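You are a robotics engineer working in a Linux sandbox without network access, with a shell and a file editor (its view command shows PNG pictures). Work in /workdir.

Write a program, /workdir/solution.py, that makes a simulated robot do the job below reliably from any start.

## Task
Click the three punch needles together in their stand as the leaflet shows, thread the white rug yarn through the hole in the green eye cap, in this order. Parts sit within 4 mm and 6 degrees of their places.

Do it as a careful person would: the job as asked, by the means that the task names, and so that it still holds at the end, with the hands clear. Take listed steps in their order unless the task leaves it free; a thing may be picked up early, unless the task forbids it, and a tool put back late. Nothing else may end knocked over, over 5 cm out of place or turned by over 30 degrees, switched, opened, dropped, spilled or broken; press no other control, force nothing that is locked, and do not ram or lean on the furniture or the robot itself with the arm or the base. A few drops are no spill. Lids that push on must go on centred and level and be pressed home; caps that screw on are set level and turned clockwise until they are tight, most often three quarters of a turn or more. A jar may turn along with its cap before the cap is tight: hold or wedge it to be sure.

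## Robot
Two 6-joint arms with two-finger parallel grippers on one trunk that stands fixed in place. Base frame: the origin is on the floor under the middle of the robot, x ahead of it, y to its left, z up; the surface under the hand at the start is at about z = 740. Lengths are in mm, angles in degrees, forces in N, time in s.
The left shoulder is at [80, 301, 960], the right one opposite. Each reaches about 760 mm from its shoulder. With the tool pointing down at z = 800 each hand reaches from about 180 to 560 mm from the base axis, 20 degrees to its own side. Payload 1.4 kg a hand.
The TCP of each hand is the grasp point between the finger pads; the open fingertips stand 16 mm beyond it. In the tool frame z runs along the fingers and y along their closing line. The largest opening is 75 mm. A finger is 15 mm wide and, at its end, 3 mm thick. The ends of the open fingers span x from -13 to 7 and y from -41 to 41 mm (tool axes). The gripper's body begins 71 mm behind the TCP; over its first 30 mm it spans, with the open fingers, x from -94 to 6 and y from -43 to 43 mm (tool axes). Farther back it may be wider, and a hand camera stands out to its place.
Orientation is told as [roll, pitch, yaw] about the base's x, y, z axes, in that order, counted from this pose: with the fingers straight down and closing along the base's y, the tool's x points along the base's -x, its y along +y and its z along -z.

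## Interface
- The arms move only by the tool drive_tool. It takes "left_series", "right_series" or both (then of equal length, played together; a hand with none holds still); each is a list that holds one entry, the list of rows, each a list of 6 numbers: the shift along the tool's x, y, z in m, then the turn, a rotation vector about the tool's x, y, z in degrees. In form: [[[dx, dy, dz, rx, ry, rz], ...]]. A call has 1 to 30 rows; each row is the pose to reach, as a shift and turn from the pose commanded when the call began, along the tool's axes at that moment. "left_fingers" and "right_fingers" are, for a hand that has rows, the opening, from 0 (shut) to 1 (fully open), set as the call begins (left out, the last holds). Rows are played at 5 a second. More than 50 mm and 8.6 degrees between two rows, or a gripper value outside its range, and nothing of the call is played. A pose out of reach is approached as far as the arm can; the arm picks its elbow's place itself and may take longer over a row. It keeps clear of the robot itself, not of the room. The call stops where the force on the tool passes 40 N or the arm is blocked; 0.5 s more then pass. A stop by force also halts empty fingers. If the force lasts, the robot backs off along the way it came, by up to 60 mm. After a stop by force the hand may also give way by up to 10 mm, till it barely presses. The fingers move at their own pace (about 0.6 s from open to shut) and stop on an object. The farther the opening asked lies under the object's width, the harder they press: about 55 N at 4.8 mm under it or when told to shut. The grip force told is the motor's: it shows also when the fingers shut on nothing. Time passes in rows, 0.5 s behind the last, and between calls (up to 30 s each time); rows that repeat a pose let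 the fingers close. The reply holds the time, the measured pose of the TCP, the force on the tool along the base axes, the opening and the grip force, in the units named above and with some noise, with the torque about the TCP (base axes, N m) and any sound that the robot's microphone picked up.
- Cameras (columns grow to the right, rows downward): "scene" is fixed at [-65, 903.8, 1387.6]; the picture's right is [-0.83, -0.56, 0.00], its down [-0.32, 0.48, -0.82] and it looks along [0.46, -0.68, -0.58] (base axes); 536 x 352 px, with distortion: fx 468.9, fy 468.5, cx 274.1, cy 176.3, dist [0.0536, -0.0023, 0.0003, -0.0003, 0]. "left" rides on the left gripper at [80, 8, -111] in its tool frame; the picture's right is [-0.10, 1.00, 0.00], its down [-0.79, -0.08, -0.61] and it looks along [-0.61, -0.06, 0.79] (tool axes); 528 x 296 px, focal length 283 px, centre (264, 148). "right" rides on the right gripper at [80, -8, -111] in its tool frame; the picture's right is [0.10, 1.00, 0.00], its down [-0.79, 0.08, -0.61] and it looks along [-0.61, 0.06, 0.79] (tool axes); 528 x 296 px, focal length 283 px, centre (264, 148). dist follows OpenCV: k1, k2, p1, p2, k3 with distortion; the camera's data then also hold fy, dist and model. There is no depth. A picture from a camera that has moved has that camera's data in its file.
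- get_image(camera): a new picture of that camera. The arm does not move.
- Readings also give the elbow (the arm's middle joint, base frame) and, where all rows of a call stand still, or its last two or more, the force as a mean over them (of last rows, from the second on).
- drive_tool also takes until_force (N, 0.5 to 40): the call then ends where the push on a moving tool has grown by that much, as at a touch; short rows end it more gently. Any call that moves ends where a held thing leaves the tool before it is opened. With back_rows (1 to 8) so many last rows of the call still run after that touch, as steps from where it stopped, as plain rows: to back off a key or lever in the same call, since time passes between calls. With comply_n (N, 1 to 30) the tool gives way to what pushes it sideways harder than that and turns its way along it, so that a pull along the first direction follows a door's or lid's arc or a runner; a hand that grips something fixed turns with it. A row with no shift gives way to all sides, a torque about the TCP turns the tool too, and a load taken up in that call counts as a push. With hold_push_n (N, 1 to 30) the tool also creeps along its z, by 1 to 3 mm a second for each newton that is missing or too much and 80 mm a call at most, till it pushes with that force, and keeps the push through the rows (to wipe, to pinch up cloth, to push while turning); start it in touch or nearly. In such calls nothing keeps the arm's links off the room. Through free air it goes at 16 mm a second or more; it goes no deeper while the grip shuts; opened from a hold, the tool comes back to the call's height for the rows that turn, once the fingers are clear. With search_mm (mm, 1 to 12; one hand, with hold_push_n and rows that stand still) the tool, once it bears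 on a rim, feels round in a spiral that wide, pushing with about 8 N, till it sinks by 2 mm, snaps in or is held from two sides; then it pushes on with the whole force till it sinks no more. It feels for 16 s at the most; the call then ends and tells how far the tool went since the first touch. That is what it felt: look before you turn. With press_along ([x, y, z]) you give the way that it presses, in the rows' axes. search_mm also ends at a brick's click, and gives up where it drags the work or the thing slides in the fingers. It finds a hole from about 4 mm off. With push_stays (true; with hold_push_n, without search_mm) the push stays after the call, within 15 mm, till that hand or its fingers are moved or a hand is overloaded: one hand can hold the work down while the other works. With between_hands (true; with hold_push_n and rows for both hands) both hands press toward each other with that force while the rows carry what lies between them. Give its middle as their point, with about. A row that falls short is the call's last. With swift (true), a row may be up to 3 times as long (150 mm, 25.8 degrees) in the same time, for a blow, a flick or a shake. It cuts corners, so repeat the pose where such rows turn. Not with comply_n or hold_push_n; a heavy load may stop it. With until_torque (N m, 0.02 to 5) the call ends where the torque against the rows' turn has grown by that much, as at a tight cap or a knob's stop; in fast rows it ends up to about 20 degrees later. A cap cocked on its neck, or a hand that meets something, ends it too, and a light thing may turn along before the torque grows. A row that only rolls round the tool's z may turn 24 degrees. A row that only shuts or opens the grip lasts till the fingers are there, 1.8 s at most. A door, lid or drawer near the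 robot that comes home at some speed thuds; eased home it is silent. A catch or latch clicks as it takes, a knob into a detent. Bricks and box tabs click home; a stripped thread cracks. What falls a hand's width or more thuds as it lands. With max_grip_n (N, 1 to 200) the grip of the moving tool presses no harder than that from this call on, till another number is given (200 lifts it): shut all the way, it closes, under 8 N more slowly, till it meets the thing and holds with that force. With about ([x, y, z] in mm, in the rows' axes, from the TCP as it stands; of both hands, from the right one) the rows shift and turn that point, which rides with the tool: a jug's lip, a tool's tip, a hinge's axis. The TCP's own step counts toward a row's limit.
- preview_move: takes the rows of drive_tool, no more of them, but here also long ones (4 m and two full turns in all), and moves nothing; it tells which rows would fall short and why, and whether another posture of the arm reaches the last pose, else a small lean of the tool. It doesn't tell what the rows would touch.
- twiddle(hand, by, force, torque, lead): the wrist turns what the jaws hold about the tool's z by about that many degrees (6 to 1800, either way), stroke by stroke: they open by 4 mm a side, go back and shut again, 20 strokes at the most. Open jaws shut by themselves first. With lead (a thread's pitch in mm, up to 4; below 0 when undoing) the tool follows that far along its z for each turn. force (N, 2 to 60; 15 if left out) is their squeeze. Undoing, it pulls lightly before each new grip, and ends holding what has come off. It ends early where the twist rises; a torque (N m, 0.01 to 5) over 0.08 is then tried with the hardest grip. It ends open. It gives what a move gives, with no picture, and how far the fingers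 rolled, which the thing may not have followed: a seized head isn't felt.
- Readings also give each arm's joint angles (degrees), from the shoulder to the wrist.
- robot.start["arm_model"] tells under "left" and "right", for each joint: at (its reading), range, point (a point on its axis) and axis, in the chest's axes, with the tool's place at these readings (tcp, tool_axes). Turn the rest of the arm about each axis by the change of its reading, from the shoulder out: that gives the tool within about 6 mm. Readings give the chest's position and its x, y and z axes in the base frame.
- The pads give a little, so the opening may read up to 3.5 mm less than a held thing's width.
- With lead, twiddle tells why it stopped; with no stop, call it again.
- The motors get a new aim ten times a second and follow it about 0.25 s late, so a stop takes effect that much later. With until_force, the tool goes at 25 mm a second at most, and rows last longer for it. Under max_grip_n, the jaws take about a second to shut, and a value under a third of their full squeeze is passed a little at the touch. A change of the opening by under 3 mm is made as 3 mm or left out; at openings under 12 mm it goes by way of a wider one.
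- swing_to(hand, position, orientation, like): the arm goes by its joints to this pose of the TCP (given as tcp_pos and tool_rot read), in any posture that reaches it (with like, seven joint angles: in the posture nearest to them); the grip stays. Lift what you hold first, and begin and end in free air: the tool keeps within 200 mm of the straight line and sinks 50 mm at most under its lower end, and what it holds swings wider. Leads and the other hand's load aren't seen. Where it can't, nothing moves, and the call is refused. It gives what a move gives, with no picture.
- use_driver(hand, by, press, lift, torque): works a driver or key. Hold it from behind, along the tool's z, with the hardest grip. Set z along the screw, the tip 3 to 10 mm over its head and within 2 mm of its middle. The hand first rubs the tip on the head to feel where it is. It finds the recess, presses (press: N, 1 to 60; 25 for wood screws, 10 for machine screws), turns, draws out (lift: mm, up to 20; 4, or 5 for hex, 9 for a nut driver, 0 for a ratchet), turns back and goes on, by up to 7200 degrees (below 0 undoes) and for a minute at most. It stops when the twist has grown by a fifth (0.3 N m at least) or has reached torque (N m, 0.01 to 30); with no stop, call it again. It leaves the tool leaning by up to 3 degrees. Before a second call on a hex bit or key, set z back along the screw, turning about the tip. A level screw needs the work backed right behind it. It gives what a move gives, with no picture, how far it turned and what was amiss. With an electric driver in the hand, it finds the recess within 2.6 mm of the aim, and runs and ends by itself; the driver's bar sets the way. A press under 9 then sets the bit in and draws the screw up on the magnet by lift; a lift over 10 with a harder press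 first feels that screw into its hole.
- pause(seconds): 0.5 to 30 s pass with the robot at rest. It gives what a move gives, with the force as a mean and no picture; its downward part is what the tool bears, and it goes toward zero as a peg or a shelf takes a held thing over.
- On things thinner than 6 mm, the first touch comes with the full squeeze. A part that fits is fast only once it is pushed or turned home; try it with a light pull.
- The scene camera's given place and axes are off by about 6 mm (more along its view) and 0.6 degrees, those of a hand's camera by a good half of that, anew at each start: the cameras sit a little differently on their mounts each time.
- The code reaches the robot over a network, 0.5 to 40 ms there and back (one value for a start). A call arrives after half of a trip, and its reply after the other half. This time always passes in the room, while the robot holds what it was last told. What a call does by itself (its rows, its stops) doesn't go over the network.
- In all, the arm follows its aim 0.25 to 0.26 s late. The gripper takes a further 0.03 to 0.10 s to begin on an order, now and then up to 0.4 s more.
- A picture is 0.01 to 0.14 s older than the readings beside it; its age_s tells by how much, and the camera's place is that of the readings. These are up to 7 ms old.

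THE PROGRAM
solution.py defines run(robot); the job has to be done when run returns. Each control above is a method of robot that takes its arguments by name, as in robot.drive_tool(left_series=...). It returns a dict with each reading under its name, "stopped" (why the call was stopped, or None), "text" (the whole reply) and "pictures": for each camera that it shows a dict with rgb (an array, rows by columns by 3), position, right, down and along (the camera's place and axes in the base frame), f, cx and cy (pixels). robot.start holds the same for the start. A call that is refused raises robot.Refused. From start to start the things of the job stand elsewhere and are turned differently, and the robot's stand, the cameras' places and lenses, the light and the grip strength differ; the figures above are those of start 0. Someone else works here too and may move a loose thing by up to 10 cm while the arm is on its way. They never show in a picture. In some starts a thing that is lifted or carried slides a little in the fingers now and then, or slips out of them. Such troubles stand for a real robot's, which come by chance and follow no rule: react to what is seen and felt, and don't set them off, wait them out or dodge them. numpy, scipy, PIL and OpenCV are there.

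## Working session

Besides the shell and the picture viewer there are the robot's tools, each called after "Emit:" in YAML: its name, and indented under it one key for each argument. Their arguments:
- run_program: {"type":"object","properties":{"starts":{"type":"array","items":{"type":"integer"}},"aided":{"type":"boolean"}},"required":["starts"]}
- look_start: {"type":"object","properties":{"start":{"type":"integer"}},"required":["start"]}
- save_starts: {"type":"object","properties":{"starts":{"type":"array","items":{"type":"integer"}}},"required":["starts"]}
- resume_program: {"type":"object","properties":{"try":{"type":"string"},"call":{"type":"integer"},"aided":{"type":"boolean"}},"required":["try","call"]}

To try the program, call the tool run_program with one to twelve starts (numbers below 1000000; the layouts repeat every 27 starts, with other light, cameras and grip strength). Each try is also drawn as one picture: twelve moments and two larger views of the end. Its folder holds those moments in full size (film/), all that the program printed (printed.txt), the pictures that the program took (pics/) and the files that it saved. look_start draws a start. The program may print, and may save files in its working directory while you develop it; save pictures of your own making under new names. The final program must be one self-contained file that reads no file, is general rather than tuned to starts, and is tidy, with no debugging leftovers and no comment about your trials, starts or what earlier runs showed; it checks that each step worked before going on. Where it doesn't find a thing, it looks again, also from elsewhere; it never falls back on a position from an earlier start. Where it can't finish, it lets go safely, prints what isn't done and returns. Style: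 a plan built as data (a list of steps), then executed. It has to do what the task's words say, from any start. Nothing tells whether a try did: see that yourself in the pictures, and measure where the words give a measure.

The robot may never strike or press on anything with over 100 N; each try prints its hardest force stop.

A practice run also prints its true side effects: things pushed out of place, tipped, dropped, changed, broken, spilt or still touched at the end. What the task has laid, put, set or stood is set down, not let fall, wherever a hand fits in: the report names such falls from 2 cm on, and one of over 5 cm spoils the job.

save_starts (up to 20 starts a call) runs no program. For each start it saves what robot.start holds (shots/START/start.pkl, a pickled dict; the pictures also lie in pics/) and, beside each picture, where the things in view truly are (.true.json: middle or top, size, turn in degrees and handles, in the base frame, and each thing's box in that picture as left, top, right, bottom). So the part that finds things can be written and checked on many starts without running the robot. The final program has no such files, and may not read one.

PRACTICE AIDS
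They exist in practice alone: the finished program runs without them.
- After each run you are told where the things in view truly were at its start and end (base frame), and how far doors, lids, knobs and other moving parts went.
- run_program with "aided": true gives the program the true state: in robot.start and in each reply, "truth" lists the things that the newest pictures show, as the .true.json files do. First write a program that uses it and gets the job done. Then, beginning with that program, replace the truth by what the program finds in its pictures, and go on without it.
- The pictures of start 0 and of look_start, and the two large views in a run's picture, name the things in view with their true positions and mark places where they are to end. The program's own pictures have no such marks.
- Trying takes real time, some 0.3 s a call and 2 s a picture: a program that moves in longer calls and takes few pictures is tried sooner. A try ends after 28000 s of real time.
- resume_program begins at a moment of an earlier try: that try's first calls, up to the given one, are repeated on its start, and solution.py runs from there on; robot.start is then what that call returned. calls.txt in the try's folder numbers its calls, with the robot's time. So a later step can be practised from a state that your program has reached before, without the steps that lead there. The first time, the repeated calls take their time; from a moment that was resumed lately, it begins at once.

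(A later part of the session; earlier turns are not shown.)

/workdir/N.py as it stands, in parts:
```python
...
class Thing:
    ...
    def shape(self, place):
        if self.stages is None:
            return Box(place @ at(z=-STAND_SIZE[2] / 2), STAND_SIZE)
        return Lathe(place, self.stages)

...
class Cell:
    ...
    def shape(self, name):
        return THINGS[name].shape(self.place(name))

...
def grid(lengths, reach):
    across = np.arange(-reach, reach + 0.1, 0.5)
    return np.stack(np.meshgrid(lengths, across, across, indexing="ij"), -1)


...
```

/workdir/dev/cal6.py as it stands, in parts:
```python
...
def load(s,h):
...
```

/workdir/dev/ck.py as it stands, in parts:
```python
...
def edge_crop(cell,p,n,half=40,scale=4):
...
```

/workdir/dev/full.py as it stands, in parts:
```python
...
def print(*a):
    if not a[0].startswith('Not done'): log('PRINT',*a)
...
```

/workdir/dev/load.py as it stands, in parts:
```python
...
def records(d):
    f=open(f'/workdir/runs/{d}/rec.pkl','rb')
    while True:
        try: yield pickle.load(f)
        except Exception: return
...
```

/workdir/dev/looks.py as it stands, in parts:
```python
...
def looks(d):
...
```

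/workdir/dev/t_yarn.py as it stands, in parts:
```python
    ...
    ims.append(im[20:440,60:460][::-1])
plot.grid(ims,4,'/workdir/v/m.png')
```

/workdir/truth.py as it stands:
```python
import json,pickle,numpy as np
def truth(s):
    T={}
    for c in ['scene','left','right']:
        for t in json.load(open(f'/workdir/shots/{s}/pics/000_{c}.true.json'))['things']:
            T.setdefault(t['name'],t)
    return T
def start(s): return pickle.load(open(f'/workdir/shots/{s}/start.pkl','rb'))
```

```bash
cd /workdir && ls -t dev | head -60 | tr '\n' ' '; cat dev/fake.py
```

```text
t_bev2.py t_bev.py t_e.py looks.py trace.py rec.py full.py ck.py t_d.py t_c.py x_play.py t_a.py t_b.py t_feed3.py fake.py t_leaf.py t_y2.py t_z.py exp6.py t_feed2.py exp5.py ylib.py t_feed.py exp4.py t_yarn.py t_mosaic.py t_lead.py exp3.py t_eye.py ed.py t_green.py exp2.py fine4.py fine3.py fine2.py t_body.py body.py t_aim.py exp1.py t_plan.py t_furn.py t_find.py load.py survey.py fine.py band.py stiff2.py push.py stiff.py cal7.py cal6.py cal5.py cal4.py cal3.py cal2.py cal1.py calib.py from load import *
class R0:
    def __init__(s,k): s.start=TR.start(k)
def fake(s,done=9):
    cell=Cell(R0(s));T=TR.truth(s);st=T['needle stand']
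    cell.belief.put('stand',pose(about(2,st['yaw']),[*st['centre'][:2],STAND_TOP]),[.1]*6)
    for n in list(PARTS)[:done]: cell.belief.put(n,seat_on_support(n),[.1]*6,support_of(n))
    cell.furniture={}
    if 'needle leaflet' in T:
        L=T['needle leaflet'];R=about(2,L['yaw']+90);cell.furniture['leaflet']=leaflet_shapes(pose(R,[*(np.array(L['centre'])-96*R[:,0])[:2],TABLE]))
    for n,k in (('point block','point block'),('handle rest','handle rest'),('skein','rug wool skein')):
        if k in T: cell.furniture[n]=[Box(pose(about(2,T[k]['yaw']),T[k]['centre']),np.array(T[k]['size']))]
    for a in cell.arms.values(): a.motor=PARK.copy();a.gap=0
    return cell
```

View /workdir/runs/033_start2/film.png

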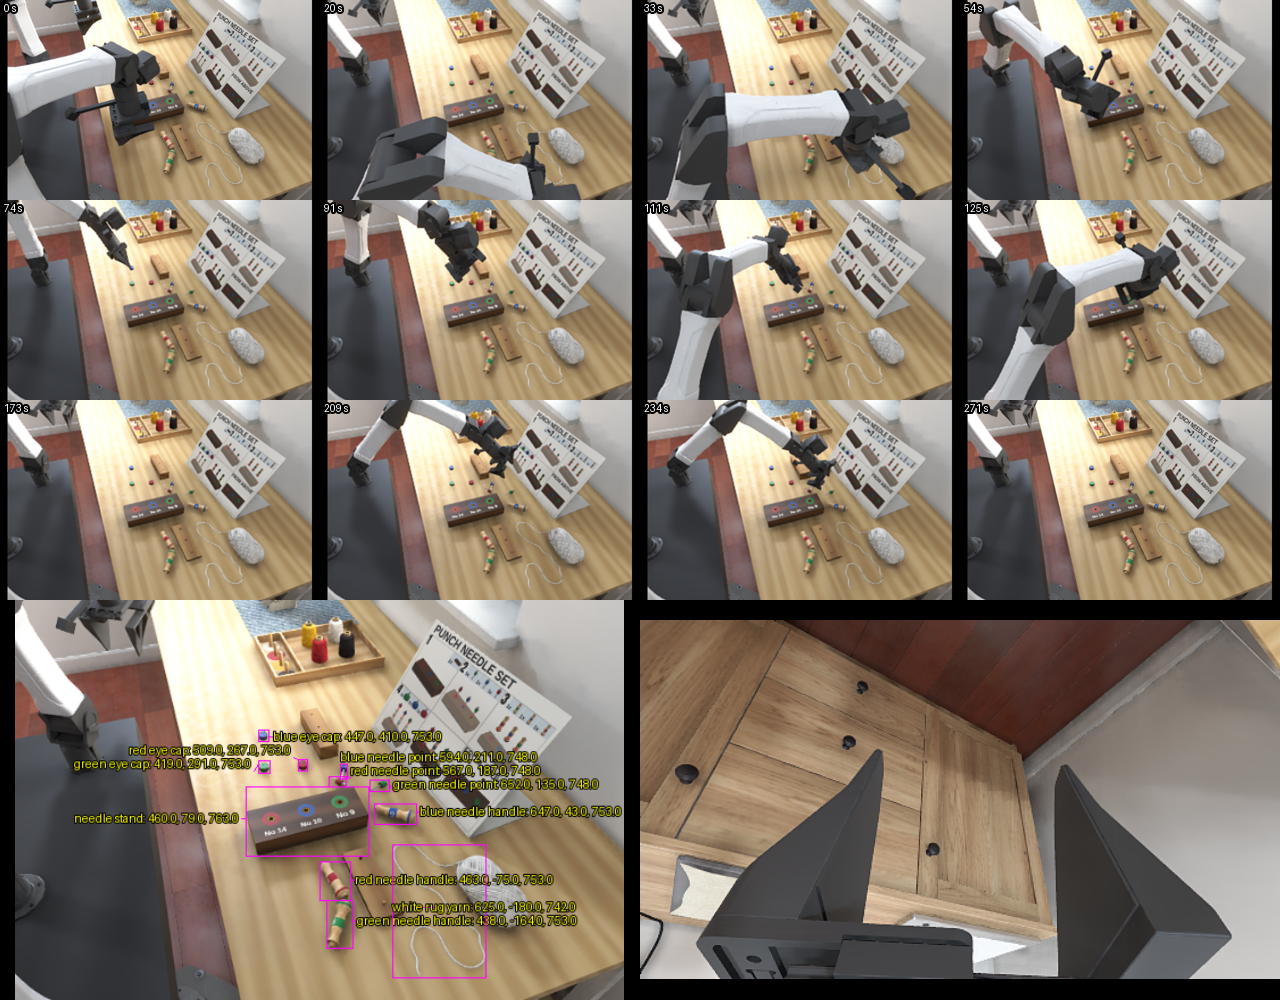

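```bash
cd /workdir/runs && grep -v "^ *fingers\|checkpoint" 033_start4/log.txt | cut -c1-170 | awk '/>set_in_place blue cap/{f=1} f' | head -50; grep -n "stopped\|Stopped\|blocked" 033_start4/calls.txt | head -5; sed -n '545,562p' 033_start4/calls.txt | cut -c1-200
```

```text
>set_in_place blue cap [call 534]
  >locate blue cap [call 534]
    >confirm_part blue cap [call 534]
      look 144 l found 3 missed [] blue cap: 30/40 moved 0.0 err [-1.2 -0.4 -0.1] tilt 0/0 yaw 102 z 753
      look 145 l found 4 missed [] blue cap: 33/40 moved 0.0 err [-1.2 -0.4 -0.1] tilt 0/0 yaw 102 z 753
      >note_parts blue cap [call 539]
  >read_eye blue cap [call 539]
    look 146 l found 2 missed [] blue cap: 40/40 moved 0.1 err [-1.7 -0.5 -0.4] tilt 8/0 yaw 102 z 753
   direct left -10 70.0 1.15
  >pick blue cap left p-10 r70 s1.15 [call 541]
    >close_on blue cap left p-10 r70 s1.15 [call 541]
      look 147 l found 3 missed [] blue cap: 30/40 moved 0.4 err [-1.8 -0.4 -0.8] tilt 9/0 yaw 102 z 753
      look 148 l found 3 missed [] blue cap: 24/40 moved 0.3 err [-1.7 -0.4 -1.1] tilt 9/0 yaw 102 z 753
    look 149 l found 2 missed ['blue cap'] blue cap: - moved 1.3 err [-2.5 -0.8 -1.2] tilt 9/1 yaw 101 z 802
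  >seat blue cap [call 557]
    look 150 l found 5 missed ['blue handle'] blue cap: 18/20 moved 2.2 err [-0.6 -1.5 -1.3] tilt 3/8 yaw -172 z 926
    look 151 r found 5 missed [] blue cap: 10/14 moved 1.1 err [ 0.4 -1.8  0.5] tilt 4/6 yaw -171 z 917
    look 152 l found 5 missed ['blue handle'] blue cap: 11/20 moved 0.6 err [-0.1 -1.7  0.2] tilt 4/6 yaw -171 z 917
    look 153 r found 5 missed [] blue cap: 12/14 moved 0.3 err [-0.8 -1.8 -0.2] tilt 1/2 yaw -171 z 908
    SLID blue cap 22 26 [ 6.7 -0.6 -6.   0.4 24.5  0. ]
    look 154 l found 4 missed [] blue cap: 22/26 moved 6.5 err [ 1.   6.1 -4.3] tilt 26/2 yaw -171 z 908
    look 155 r found 0 missed ['stand', 'blue handle', 'green handle', 'red cap'] blue cap: - moved 0.0 err [ 0.3  4.3 -0.7] tilt 0/25 yaw -171 z 907
    look 156 l found 4 missed ['green handle'] blue cap: 16/16 moved 3.2 err [ 0.8  7.6 -0.5] tilt 1/25 yaw -171 z 907
    TROUBLE the left arm stopped short
  TROUBLE the left arm stopped short
PRINT Could not put the blue cap in its place: the left arm stopped short
>recover [call 585]
PRINT While clearing the right hand: the right arm stopped short
  >put_aside blue cap [call 587]
    TROUBLE there is no place to lay the blue cap
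PRINT While clearing the left hand: there is no place to lay the blue cap
PRINT While clearing the right hand: the right arm stopped short
  >put_aside blue cap [call 588]
    TROUBLE there is no place to lay the blue cap
PRINT While clearing the left hand: there is no place to lay the blue cap
PRINT While clearing the right hand: the right arm stopped short
  >put_aside blue cap [call 589]
    TROUBLE there is no place to lay the blue cap
PRINT While clearing the left hand: there is no place to lay the blue cap
>set_in_place blue cap [call 589]
  >locate blue cap [call 589]
    >confirm_part blue cap [call 589]
      TROUBLE the right arm stopped short
    TROUBLE the right arm stopped short
  TROUBLE the right arm stopped short
PRINT Could not put the blue cap in its place: the right arm stopped short
>recover [call 590]
PRINT While clearing the right hand: the right arm stopped short
  >put_aside blue cap [call 591]
    TROUBLE there is no place to lay the blue cap
545 864.0 s drive_tool
546 864.1 s get_image
547 865.4 s drive_tool
548 866.1 s drive_tool
549 866.9 s drive_tool
550 867.6 s drive_tool
551 868.3 s drive_tool
552 869.0 s drive_tool
553 869.8 s drive_tool
554 870.7 s drive_tool
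555 871.6 s drive_tool
556 873.5 s drive_tool
557 873.5 s get_image
558 878.6 s drive_tool
559 878.6 s get_image
560 880.0 s drive_tool
561 886.9 s drive_tool
562 886.9 s get_image
```

```bash
cd /workdir && cat dev/load.py; python3 - <<'E'
import json,glob
f=sorted(glob.glob('shots/2/pics/*scene*.true.json'))[0]
for t in json.load(open(f))[:6] if isinstance(json.load(open(f)),list) else json.load(open(f)).items(): print(t)
E
```

```text
import sys;sys.path.insert(0,'/workdir');sys.path.insert(0,'/workdir/dev')
from N import *
import pickle
np.set_printoptions(precision=2,suppress=True,linewidth=220)
def records(d):
    f=open(f'/workdir/runs/{d}/rec.pkl','rb')
    while True:
        try: yield pickle.load(f)
        except Exception: return
import truth as TR,time
class Still:
    def __init__(self,d): self.start=next(records(d))[2]
def load_survey(d):
    cell=Cell(Still(d));pics=[]
    for D in pickle.load(open(f'/workdir/runs/{d}/survey.pkl','rb')):
        p=Picture.__new__(Picture);p.__dict__.update(D);p.rgb=p.rgb.astype(np.float32);pics.append(p)
    return cell,pics
def tname(n): return 'needle stand' if n=='stand' else n.replace(' point',' needle point').replace(' handle',' needle handle').replace(' cap',' eye cap')
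def centre_of(name,T):
    if name=='stand': return carry(T,[0,0,-23])
    st=THINGS[name].stages;return carry(T,[0,0,(st[:,0].min()+st[:,1].max())/2])
def draw(cell,p,names=None,scale=2,edges=True):
    im=cv2.resize(np.clip(p.rgb,0,255).astype(np.uint8),None,fx=scale,fy=scale,interpolation=cv2.INTER_CUBIC)
    for n in names or cell.known():
        T=cell.belief.place(n,p.postures)
        P=np.vstack([d.outline(carry(inverse(T),pos(p.place)))[0] for d in THINGS[n].drums]);P=carry(T,P);P=P[p.shows(P)]
        for u in p.project(P): cv2.circle(im,tuple(int(x) for x in np.round((u+.5)*scale-.5)),0,(255,255,0) if n in p.found else (255,0,255),-1)
    return im[...,::-1]
('time_s', 0.0)
('things', [{'name': 'needle stand', 'centre': [460.0, 79.0, 763.0], 'size': [240.0, 90.0, 46.0], 'yaw': -1.0, 'tilt': 0, 'foot_top_z': [740.0, 786.0], 'box': [220, 164, 311, 223]}, {'name': 'red needle point', 'centre': [567.0, 187.0, 748.0], 'size': [16.0, 16.0, 51.0], 'yaw': -150.0, 'tilt': 90, 'foot_top_z': [738.0, 757.0], 'box': [276, 155, 291, 164]}, {'name': 'blue needle point', 'centre': [594.0, 211.0, 748.0], 'size': [16.0, 16.0, 55.0], 'yaw': 149.0, 'tilt': 90, 'foot_top_z': [738.0, 757.0], 'box': [286, 144, 292, 157]}, {'name': 'green needle point', 'centre': [652.0, 135.0, 748.0], 'size': [16.0, 16.0, 58.0], 'yaw': 105.0, 'tilt': 90, 'foot_top_z': [738.0, 757.0], 'box': [312, 158, 329, 168]}, {'name': 'red needle handle', 'centre': [463.0, -75.0, 753.0], 'size': [30.0, 30.0, 90.0], 'yaw': 180.0, 'tilt': 93, 'foot_top_z': [732.0, 775.0], 'box': [268, 230, 295, 264]}, {'name': 'red eye cap', 'centre': [509.0, 267.0, 753.0], 'size': [25.0, 25.0, 26.0], 'yaw': 21.0, 'tilt': 0, 'foot_top_z': [740.0, 766.0], 'box': [249, 140, 257, 150]}, {'name': 'blue needle handle', 'centre': [647.0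, 43.0, 753.0], 'size': [30.0, 30.0, 90.0], 'yaw': 60.0, 'tilt': 93, 'foot_top_z': [733.0, 774.0], 'box': [316, 179, 353, 197]}, {'name': 'blue eye cap', 'centre': [447.0, 410.0, 753.0], 'size': [25.0, 25.0, 26.0], 'yaw': 101.0, 'tilt': 0, 'foot_top_z': [740.0, 766.0]}, {'name': 'green needle handle', 'centre': [438.0, -164.0, 753.0], 'size': [30.0, 30.0, 90.0], 'yaw': -40.0, 'tilt': 93, 'foot_top_z': [730.0, 777.0], 'box': [274, 264, 297, 306]}, {'name': 'green eye cap', 'centre': [419.0, 291.0, 753.0], 'size': [25.0, 25.0, 26.0], 'yaw': 167.0, 'tilt': 0, 'foot_top_z': [740.0, 766.0]}, {'name': 'white rug yarn', 'centre': [625.0, -180.0, 742.0], 'corners': [[715.0, -125.0, 764.0], [614.0, -36.0, 741.0], [535.0, -292.0, 741.0], [646.0, -306.0, 741.0]], 'top_z': 772.0, 'box': [332, 215, 414, 332]}, {'name': 'handle rest', 'centre': [531.0, -100.0, 750.0], 'size': [160.0, 60.0, 21.0], 'yaw': -90.0, 'tilt': 0, 'foot_top_z': [740.0, 761.0], 'box': [288, 216, 342, 285]}, {'name': 'point block', 'centre': [581.0, 355.0, 760.0], 'size': [160.0, 48.0, 40.0], 'yaw': -90.0, 'tilt': 0, 'foot_top_z': [740.0, 780.0], 'box': [256, 95, 284, 141]}])
```

```bash
cd /workdir/dev && export OMP_NUM_THREADS=1 OPENBLAS_NUM_THREADS=1 && python3 - <<'E'
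from ck import *
R=list(records('033_start4'))
for i in (584,585,586,587,590):
    n,kw,r=R[i];print(i,n,{k:np.shape(v) for k,v in kw.items()},r['stopped'],'|',r['text'][:700].replace('\n',' ; '));print()
ims=[]
for k,n,cell,p,T in looks('033_start4'):
    if k in (146,147,148,149,150,151,152,153,154,156): ims.append(cv2.resize(edge_crop(cell,p,n,45,4),(300,300)));cv2.putText(ims[-1],str(k),(240,20),0,.6,(0,255,255),2)
plot.grid(ims,5,'/workdir/v/m.png')
E
```

```text
584 drive_tool {'left_series': (1, 3, 6)} None | time: 902.2 ; left_tcp_pos: [346.0, 199.7, 906.0] ; left_tool_rot: [-1.1, -23.8, 84.1] ; left_ft_force: [0.3, 2.6, 1.6] ; left_ft_torque: [-0.21, 0.08, 0.06] ; left_finger_gap: 23.4 ; left_grasp_force: 52.0 ; left_joint angles: [24.3, 11.7, 0.0, 108.0, 67.2, 112.9, 109.6] ; left_elbow: [127.1, 269.9, 1218.0] ; right_tcp_pos: [350.1, 150.7, 922.5] ; right_tool_rot: [57.1, -17.7, 30.4] ; right_ft_force: [-2.9, -4.3, -0.5] ; right_ft_torque: [0.05, 0.02, -0.04] ; right_finger_gap: 44.1 ; right_grasp_force: 0.0 ; right_joint angles: [42.1, 48.1, 0.0, 67.7, 31.6, 38.0, 18.4] ; right_elbow: [220.9, -154.8, 1136.0] ; left joints allow a turn about the tool's z of: [30.0, 0.0] ; chest position: [-0.1, 0.0, 960.1] ; chest axes: [[1.0, 0.

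585 drive_tool {'left_series': (1, 3, 6)} None | time: 903.3 ; left_tcp_pos: [345.9, 199.8, 905.9] ; left_tool_rot: [-1.1, -23.9, 84.1] ; left_ft_force: [0.8, 1.7, 2.1] ; left_ft_torque: [-0.21, 0.07, 0.04] ; left_finger_gap: 23.4 ; left_grasp_force: 52.0 ; left_joint angles: [24.3, 11.7, 0.0, 108.0, 67.2, 112.9, 109.6] ; left_elbow: [127.1, 269.9, 1218.0] ; left hand out of reach, approached as far as the arm can: row 3 (row 3: the arm would meet the other arm; short by 3.0 mm and 1.0 degrees) ; right_tcp_pos: [350.1, 150.8, 922.5] ; right_tool_rot: [57.1, -17.7, 30.4] ; right_ft_force: [-3.4, -4.2, -1.3] ; right_ft_torque: [0.02, 0.05, -0.04] ; right_finger_gap: 44.1 ; right_grasp_force: 0.1 ; right_joint angles: [42.1, 48.1, 0.0, 67.7, 31.6, 38.0, 18.4] ; right_elbow: [

586 drive_tool {'right_series': (1, 9, 6)} None | time: 904.1 ; left_tcp_pos: [345.9, 199.8, 905.9] ; left_tool_rot: [-1.1, -23.9, 84.1] ; left_ft_force: [0.9, 1.8, 1.9] ; left_ft_torque: [-0.22, 0.07, -0.01] ; left_finger_gap: 23.4 ; left_grasp_force: 51.9 ; left_joint angles: [24.3, 11.7, 0.0, 108.0, 67.1, 112.9, 109.6] ; left_elbow: [127.1, 269.9, 1218.0] ; right_tcp_pos: [350.1, 150.8, 922.5] ; right_tool_rot: [57.1, -17.7, 30.4] ; right_ft_force: [-2.2, -4.8, -1.5] ; right_ft_torque: [0.02, 0.04, 0.0] ; right_finger_gap: 44.1 ; right_grasp_force: 0.0 ; right_joint angles: [42.1, 48.1, 0.0, 67.6, 31.5, 38.0, 18.4] ; right_elbow: [220.9, -154.8, 1136.0] ; right hand out of reach, approached as far as the arm can: row 1 (row 1: the arm would meet the other arm; short by 1

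587 drive_tool {'left_series': (1, 9, 6)} None | time: 906.4 ; left_tcp_pos: [347.9, 201.1, 950.5] ; left_tool_rot: [-1.3, -23.9, 84.5] ; left_ft_force: [0.1, 0.9, -2.2] ; left_ft_torque: [0.03, -0.07, 0.01] ; left_finger_gap: 23.4 ; left_grasp_force: 51.9 ; left_joint angles: [24.0, 10.0, 0.0, 99.7, 77.0, 113.1, 109.7] ; left_elbow: [119.9, 273.2, 1219.9] ; right_tcp_pos: [350.7, 152.5, 923.5] ; right_tool_rot: [57.4, -18.4, 30.4] ; right_ft_force: [-2.6, -2.9, 0.0] ; right_ft_torque: [-0.07, 0.05, -0.02] ; right_finger_gap: 44.5 ; right_grasp_force: 0.0 ; right_joint angles: [42.2, 48.1, 0.0, 67.6, 30.8, 37.8, 18.4] ; right_elbow: [219.9, -154.9, 1136.1] ; left joints allow a turn about the tool's z of: [50.0, 0.0] ; chest position: [-0.1, 0.0, 960.1] ; chest axes: [[1.0, 0.

590 drive_tool {'right_series': (1, 29, 6)} None | time: 912.1 ; left_tcp_pos: [347.2, 202.2, 952.9] ; left_tool_rot: [-1.1, -24.1, 84.5] ; left_ft_force: [0.2, 0.1, -1.0] ; left_ft_torque: [-0.07, -0.05, 0.07] ; left_finger_gap: 23.4 ; left_grasp_force: 52.3 ; left_joint angles: [24.0, 10.0, 0.0, 99.2, 77.7, 113.2, 109.7] ; left_elbow: [119.9, 273.2, 1219.9] ; right_tcp_pos: [351.5, 151.5, 961.3] ; right_tool_rot: [57.1, -18.1, 30.6] ; right_ft_force: [0.1, -0.9, -3.5] ; right_ft_torque: [0.01, -0.03, -0.06] ; right_finger_gap: 44.5 ; right_grasp_force: 0.0 ; right_joint angles: [42.1, 47.0, 0.0, 60.6, 39.7, 37.9, 17.9] ; right_elbow: [218.0, -157.0, 1139.9] ; right hand out of reach, approached as far as the arm can: row 1 (row 1: the arm would meet the other arm; short by
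```

View /workdir/v/m.png

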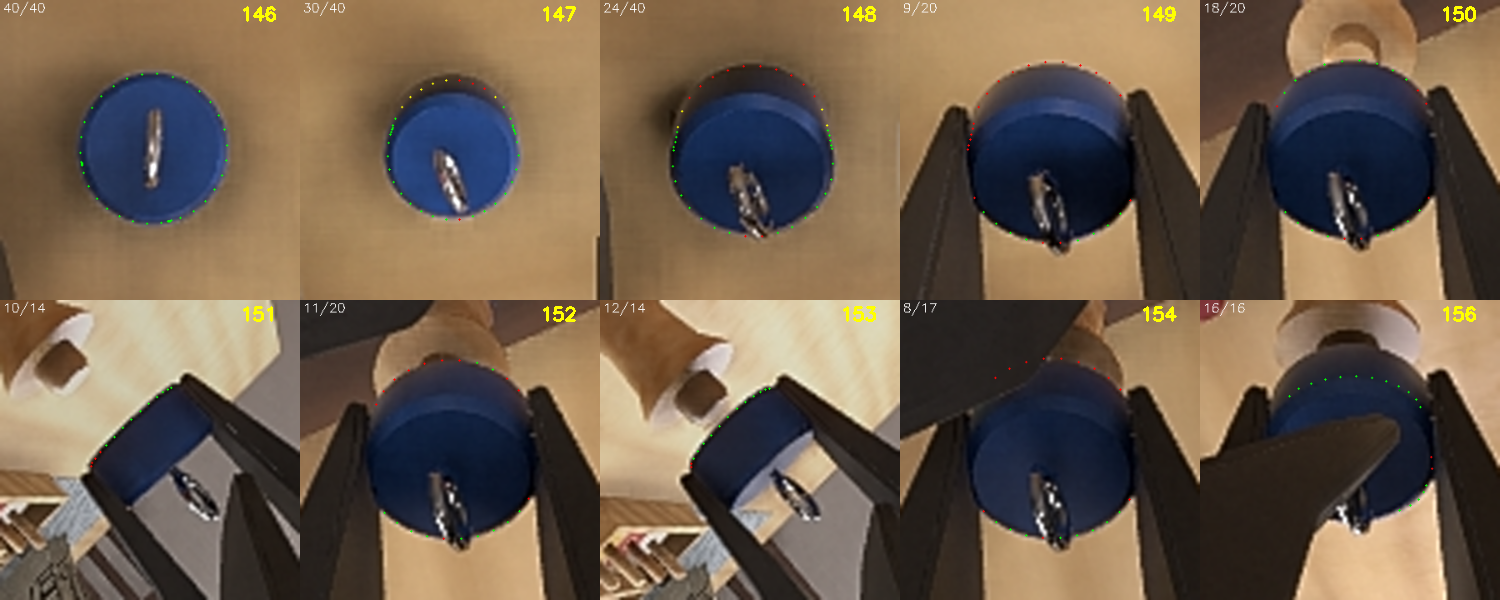

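```bash
cd /workdir/runs && f(){ grep -v "^ *fingers\|checkpoint\|>locate\|>note\|>confirm" $1/log.txt | cut -c1-150 | awk -v a="$2" 'index($0,a){f=1} f' | head -$3; }; f 033_start9 ">set_in_place blue point" 100
```

```text
>set_in_place blue point [call 59]
      look 23 l found 3 missed [] blue point: 68/72 moved 0.1 err [-0.1  1.   0.2] tilt 90/90 yaw -161 z 748
      look 24 l found 1 missed [] blue point: 61/66 moved 0.0 err [-0.1  1.1  0.2] tilt 90/90 yaw -161 z 748
   direct left 65 270.0 0.21
  >pick blue point left p75 r270 s1.24 [call 63]
    >close_on blue point left p75 r270 s1.24 [call 63]
      look 25 l found 2 missed [] blue point: 66/72 moved 0.1 err [-0.   1.   0.2] tilt 90/90 yaw -161 z 748
      look 26 l found 1 missed [] blue point: 53/70 moved 0.0 err [0.  1.  0.2] tilt 90/90 yaw -161 z 748
    look 27 l found 2 missed [] blue point: 35/50 moved 0.6 err [-0.9  0.6  1. ] tilt 94/90 yaw -162 z 798
  >lay_down blue point [call 75]
    look 28 l found 3 missed [] blue point: 35/45 moved 0.6 err [-1.5  1.3  1.2] tilt 92/85 yaw 56 z 798
      look 29 l found 4 missed [] blue point: 62/66 moved 5.1 err [-1.3  0.2  0.2] tilt 90/90 yaw 57 z 748
      look 30 l found 2 missed [] blue point: 67/70 moved 0.4 err [-1.2  0.5  0.3] tilt 90/90 yaw 57 z 748
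   direct left 60 270.0 1.2
  >pick blue point left p60 r270 s1.20 [call 86]
    >close_on blue point left p60 r270 s1.20 [call 86]
      look 31 l found 1 missed [] blue point: 72/72 moved 0.1 err [-0.9  0.6  0.3] tilt 91/90 yaw 57 z 748
      look 32 l found 1 missed [] blue point: 66/71 moved 0.1 err [-0.9  0.4  0.3] tilt 91/90 yaw 57 z 748
    look 33 l found 1 missed [] blue point: 52/52 moved 0.3 err [-1.8  0.4  0.9] tilt 93/90 yaw 56 z 797
  >seat blue point [call 97]
    SLID blue point 28 31 [ 4.1 -0.5  0.4 -1.8  1.2 -0. ]
    look 34 l found 3 missed [] blue point: 28/31 moved 2.3 err [-0.2 -0.5 -0.2] tilt 2/2 yaw -5 z 837
    SLID blue point 27 37 [ 6.3 -0.9  0.8 -2.5  0.8 -0. ]
    look 35 l found 3 missed [] blue point: 27/37 moved 1.2 err [-2.3  0.1 -0.4] tilt 2/4 yaw -5 z 824
    look 36 l found 3 missed [] blue point: 26/31 moved 4.2 err [ 0.3 -1.7 -0. ] tilt 1/5 yaw -6 z 818
    look 37 l found 2 missed ['blue handle'] blue point: 26/30 moved 2.0 err [ 2.  -2.5  0.4] tilt 0/4 yaw -6 z 818
  >check_seated blue point [call 113]
    look 38 l found 3 missed ['blue point'] blue point: - moved 0.3 err [-1.   0.2  0.5] tilt 0/0 yaw -1 z 782
    look 39 l found 3 missed ['blue point'] blue point: - moved 0.2 err [-1.   0.2  0.5] tilt 0/0 yaw -1 z 782
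    look 40 l found 5 missed [] blue point: 36/38 moved 0.6 err [-0.9  0.1  0.5] tilt 0/0 yaw -1 z 782
>set_in_place green point [call 119]
      look 41 l found 2 missed [] green point: 66/76 moved 0.2 err [-0.4  0.6  0.3] tilt 90/90 yaw -56 z 748
      look 42 l found 2 missed [] green point: 68/74 moved 0.1 err [-0.5  0.6  0.4] tilt 90/90 yaw -56 z 748
   direct left -75 90.0 0.0
  >pick green point left p-75 r90 s0.42 [call 123]
    >close_on green point left p-75 r90 s0.42 [call 123]
      look 43 l found 2 missed [] green point: 63/68 moved 0.2 err [-0.5  0.6  0.2] tilt 90/90 yaw -56 z 748
      look 44 l found 1 missed [] green point: 62/67 moved 0.0 err [-0.5  0.5  0.2] tilt 90/90 yaw -56 z 748
    look 45 l found 2 missed [] green point: 30/42 moved 0.9 err [-0.2  1.3  0.1] tilt 87/90 yaw -55 z 793
  >lay_down green point [call 138]
    look 46 l found 3 missed ['green handle'] green point: 32/38 moved 1.5 err [-1.2 -1.1 -1.3] tilt 89/93 yaw 166 z 800
      look 47 l found 2 missed [] green point: 64/70 moved 1.5 err [-1.4 -0.5  0.2] tilt 90/90 yaw 165 z 748
      look 48 l found 1 missed [] green point: 75/76 moved 0.2 err [-1.1 -0.5  0.2] tilt 90/90 yaw 165 z 748
   direct left 60 270.0 1.2
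  >pick green point left p60 r270 s1.20 [call 149]
    >close_on green point left p60 r270 s1.20 [call 149]
      look 49 l found 2 missed [] green point: 76/76 moved 0.3 err [-1.1 -0.5  0.2] tilt 90/90 yaw 165 z 748
      look 50 l found 1 missed [] green point: 70/74 moved 0.0 err [-1.1 -0.6  0.3] tilt 90/90 yaw 165 z 748
    look 51 l found 2 missed [] green point: 49/52 moved 0.2 err [-1.  -0.2  0.8] tilt 91/90 yaw 164 z 799
  >seat green point [call 163]
    look 52 l found 2 missed [] green point: 19/20 moved 1.5 err [-0.1  0.3 -0.1] tilt 0/1 yaw 5 z 841
    look 53 r found 1 missed ['stand'] green point: 22/34 moved 1.4 err [-0.1  1.  -0.9] tilt 3/1 yaw 5 z 827
    look 54 l found 3 missed ['blue handle'] green point: 28/33 moved 0.9 err [ 0.1  0.4 -0.4] tilt 2/1 yaw 5 z 827
    look 55 r found 2 missed ['stand'] green point: 20/30 moved 1.3 err [0.2 2.  0.3] tilt 6/2 yaw 5 z 820
    look 56 l found 4 missed [] green point: 32/39 moved 1.2 err [-0.1  0.9  0.2] tilt 6/2 yaw 5 z 820
    look 57 r found 2 missed ['stand'] green point: 22/27 moved 0.6 err [-0.7  0.1 -0.3] tilt 4/4 yaw 5 z 819
    look 58 l found 2 missed [] green point: 19/20 moved 1.0 err [-0.2 -0.7  0.1] tilt 4/4 yaw 5 z 819
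    look 59 l found 4 missed [] green point: 32/34 moved 1.8 err [ 0.8 -0.1 -0.7] tilt 1/0 yaw 6 z 831
    look 60 l found 4 missed [] green point: 27/29 moved 1.0 err [ 0.9 -0.3 -0.4] tilt 0/0 yaw 6 z 831
    look 61 l found 2 missed ['blue handle', 'green handle'] green point: 27/33 moved 1.1 err [-0.2 -0.3 -0.5] tilt 1/1 yaw 5 z 819
    look 62 l found 2 missed ['blue handle', 'green handle'] green point: 24/30 moved 1.1 err [-0.3 -0.3 -0.2] tilt 1/1 yaw 5 z 820
    look 63 l found 4 missed [] green point: 27/34 moved 1.4 err [ 0.4 -0.7 -0.7] tilt 1/0 yaw 6 z 829
    look 64 l found 3 missed ['blue handle'] green point: 31/34 moved 1.9 err [ 0.1 -1.5 -0.7] tilt 1/1 yaw 6 z 829
    look 65 l found 2 missed ['blue handle'] green point: 28/36 moved 0.8 err [-0.4 -1.  -0.2] tilt 1/1 yaw 4 z 819
    look 66 l found 2 missed ['blue handle'] green point: 30/35 moved 0.1 err [-0.3 -1.  -0.2] tilt 1/1 yaw 4 z 819
    TROUBLE the green point does not go on
  TROUBLE the green point does not go on
PRINT Could not put the green point in its place: the green point does not go on
>recover [call 222]
  >put_aside green point [call 225]
    >lay_down green point [call 225]
      look 67 l found 4 missed [] green point: 54/54 moved 0.9 err [ 0.1  0.5 -1.3] tilt 91/90 yaw 176 z 801
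>set_in_place green point [call 235]
      look 68 l found 4 missed [] green point: 72/73 moved 1.1 err [-0.7  0.4  0.2] tilt 90/90 yaw 177 z 748
      look 69 l found 2 missed [] green point: 60/67 moved 0.1 err [-0.7  0.4  0.2] tilt 90/90 yaw 177 z 748
   direct left 55 270.0 1.2
  >pick green point left p55 r270 s1.20 [call 239]
    >close_on green point left p55 r270 s1.20 [call 239]
      look 70 l found 3 missed [] green point: 75/76 moved 0.4 err [-0.5  0.4  0.1] tilt 90/90 yaw 177 z 748
      look 71 l found 2 missed [] green point: 69/74 moved 0.1 err [-0.5  0.4  0.1] tilt 90/90 yaw 177 z 748
    look 72 l found 5 missed [] green point: 52/52 moved 1.1 err [ 0.2 -0.4  0. ] tilt 91/91 yaw 176 z 800
  >seat green point [call 252]
    look 73 l found 4 missed [] green point: 26/31 moved 1.1 err [-0.5  0.6 -0.1] tilt 0/0 yaw 48 z 838
    look 74 l found 3 missed ['green handle'] green point: 33/33 moved 1.5 err [-0.2 -0.3 -0.2] tilt 0/0 yaw 48 z 827
    look 75 l found 4 missed [] green point: 27/33 moved 1.5 err [-0.3  0.2 -0.9] tilt 1/1 yaw 48 z 820
    look 76 l found 4 missed [] green point: 29/37 moved 1.5 err [-0.6 -0.1 -0.4] tilt 1/0 yaw 48 z 821
  >check_seated green point [call 277]
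    look 77 l found 4 missed [] green point: 30/38 moved 0.2 err [-0.5 -0.  -0.1] tilt 0/0 yaw 48 z 781
>set_in_place red point [call 279]
      look 78 l found 1 missed [] red point: 59/64 moved 0.0 err [-0.3 -0.3  0.3] tilt 90/90 yaw -171 z 748
      look 79 l found 1 missed [] red point: 66/68 moved 0.0 err [-0.3 -0.3  0.3] tilt 91/90 yaw -171 z 748
   direct left 55 270.0 1.2
  >pick red point left p55 r270 s1.20 [call 283]
    >close_on red point left p55 r270 s1.20 [call 283]
      look 80 l found 1 missed [] red point: 66/66 moved 0.1 err [-0.4 -0.3  0.3] tilt 90/90 yaw -171 z 748
      look 81 l found 1 missed [] red point: 60/66 moved 0.1 err [-0.4 -0.3  0.3] tilt 91/90 yaw -171 z 748
    look 82 l found 1 missed [] red point: 43/47 moved 0.9 err [-0.6  0.7 -0.4] tilt 91/90 yaw -170 z 799
  >seat red point [call 295]
    SLID red point 29 38 [ 5.1 -1.8 -0.6 -2.   8.4  0.2]
    look 83 l found 4 missed ['green handle'] red point: 29/38 moved 4.7 err [-4.2  6.2 -0.6] tilt 8/1 yaw -52 z 839
```

```bash
cd /workdir/dev && export OMP_NUM_THREADS=1 OPENBLAS_NUM_THREADS=1 && cat > crops.py <<'E'
from ck import *
# crops.py DIR half k1 k2 ...
d=sys.argv[1];half=int(sys.argv[2]);ks=[int(x) for x in sys.argv[3:]];ims=[]
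for k,n,cell,p,T in looks(d):
    if k in ks:
        ims.append(cv2.resize(edge_crop(cell,p,n,half,4),(300,300),interpolation=cv2.INTER_AREA));cv2.putText(ims[-1],str(k),(240,20),0,.6,(0,255,255),2)
    if k>max(ks): break
plot.grid(ims,5,'/workdir/v/m.png')
E
python3 crops.py 033_start9 60 33 34 35 36 37 38 39 40 52 53 54 55 56 83 84
python3 - <<'E'
from ck import *
R=list(records('033_start9'))
for i in range(172,200):
    n,kw,r=R[i]
    if n=='drive_tool' and 'left_series' in kw: print(i,np.shape(kw['left_series'])[1],np.array(kw['left_series'])[0,-1,:3]*1000,r['left_tcp_pos'],r['left_ft_force'],np.delete(r['left_joint angles'],2))
E
```

```text
172 1 [-3.32 -0.37  0.84] [448.0, 103.3, 839.4] [0.2, 0.6, 0.7] [ 11.2  33.9 105.3  22.7  32.8 -68. ]
173 1 [-0.87 -0.21  0.23] [447.7, 102.5, 839.6] [1.5, 1.9, 0.0] [ 11.2  34.  105.2  22.8  32.5 -68.5]
176 1 [ 5.24  4.19 -7.18] [449.1, 107.7, 839.6] [-1.2, -0.9, -0.6] [  8.8  35.6 105.7  21.4  26.3 -69.5]
177 1 [0.8  1.92 0.91] [450.3, 107.5, 837.7] [0.1, -0.1, 2.1] [  8.7  36.  105.7  20.5  26.2 -68.7]
180 1 [-12.14  -1.26  -1.74] [449.6, 106.8, 838.9] [4.7, 1.8, -2.5] [ 10.1  34.4 105.8  21.6  30.7 -68.5]
181 1 [ 0.08 -0.82  1.94] [447.0, 103.8, 838.5] [3.6, 0.7, -2.4] [ 10.7  34.2 105.8  22.1  31.2 -68.6]
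182 1 [ 0.32  3.5  -0.25] [448.2, 104.8, 837.7] [-1.8, 0.0, -1.5] [ 10.7  34.2 105.8  21.7  31.8 -67.7]
183 1 [-2.68  0.24  0.69] [449.4, 103.8, 838.8] [3.2, -0.2, -0.4] [ 10.7  34.2 105.7  21.6  31.4 -68.9]
184 6 [20.37  0.63  3.94] [452.5, 107.2, 829.9] [-2.0, 0.4, 1.9] [  9.9  36.2 105.1  21.   30.5 -68.8]
185 7 [23.61 -6.64 11.52] [450.8, 107.4, 812.1] [0.1, 1.5, 7.0] [  9.9  38.4 106.2  17.7  30.5 -68.6]
186 3 [ 2.03 -0.42  1.41] [450.6, 107.4, 811.9] [-3.8, -1.1, 7.8] [  9.9  38.5 106.2  17.8  30.5 -68.8]
187 6 [-55.76   5.98 -29.15] [450.8, 108.1, 850.1] [-0.9, -0.3, -1.9] [  9.8  33.1 104.8  24.   30.5 -68.8]
189 3 [13.59 -3.69  6.15] [450.1, 107.8, 849.6] [-2.2, -0.1, 1.1] [  9.8  33.4 104.6  24.6  30.2 -68.8]
191 1 [9.8  2.04 5.5 ] [449.2, 108.4, 836.4] [-5.4, 0.1, 1.4] [  9.8  35.5 104.3  24.1  30.3 -69.7]
192 1 [-1.82  1.26  0.41] [451.2, 107.8, 837.5] [0.2, 0.2, 0.9] [  9.7  35.5 104.3  23.6  30.  -69.7]
193 1 [-0.73 -1.24  0.19] [452.6, 107.0, 837.8] [-0.9, -0.6, 0.7] [  9.7  35.8 103.8  23.4  29.7 -69. ]
194 1 [ 1.73 -4.99 -0.28] [448.9, 107.6, 836.9] [0.0, -0.1, -0.3] [  9.7  35.9 103.7  24.9  29.7 -69.8]
195 1 [-10.67   3.89  -4.96] [448.9, 107.1, 838.0] [-0.2, -0.5, -1.9] [  9.7  35.8 103.6  25.4  29.4 -71.2]
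196 1 [-0.59  1.17  0.08] [450.6, 106.6, 838.5] [1.5, 0.1, -2.1] [  9.7  35.8 103.6  24.6  29.4 -70.2]
198 1 [ 4.26  1.55 -1.19] [451.8, 109.1, 837.4] [-1.6, -0.9, -3.0] [  9.6  35.8 103.5  24.9  30.3 -70.2]
199 1 [-3.77 -1.37  0.95] [452.2, 107.7, 838.6] [-3.6, -0.9, -0.3] [  9.6  35.8 103.5  24.5  29.7 -70.2]
```

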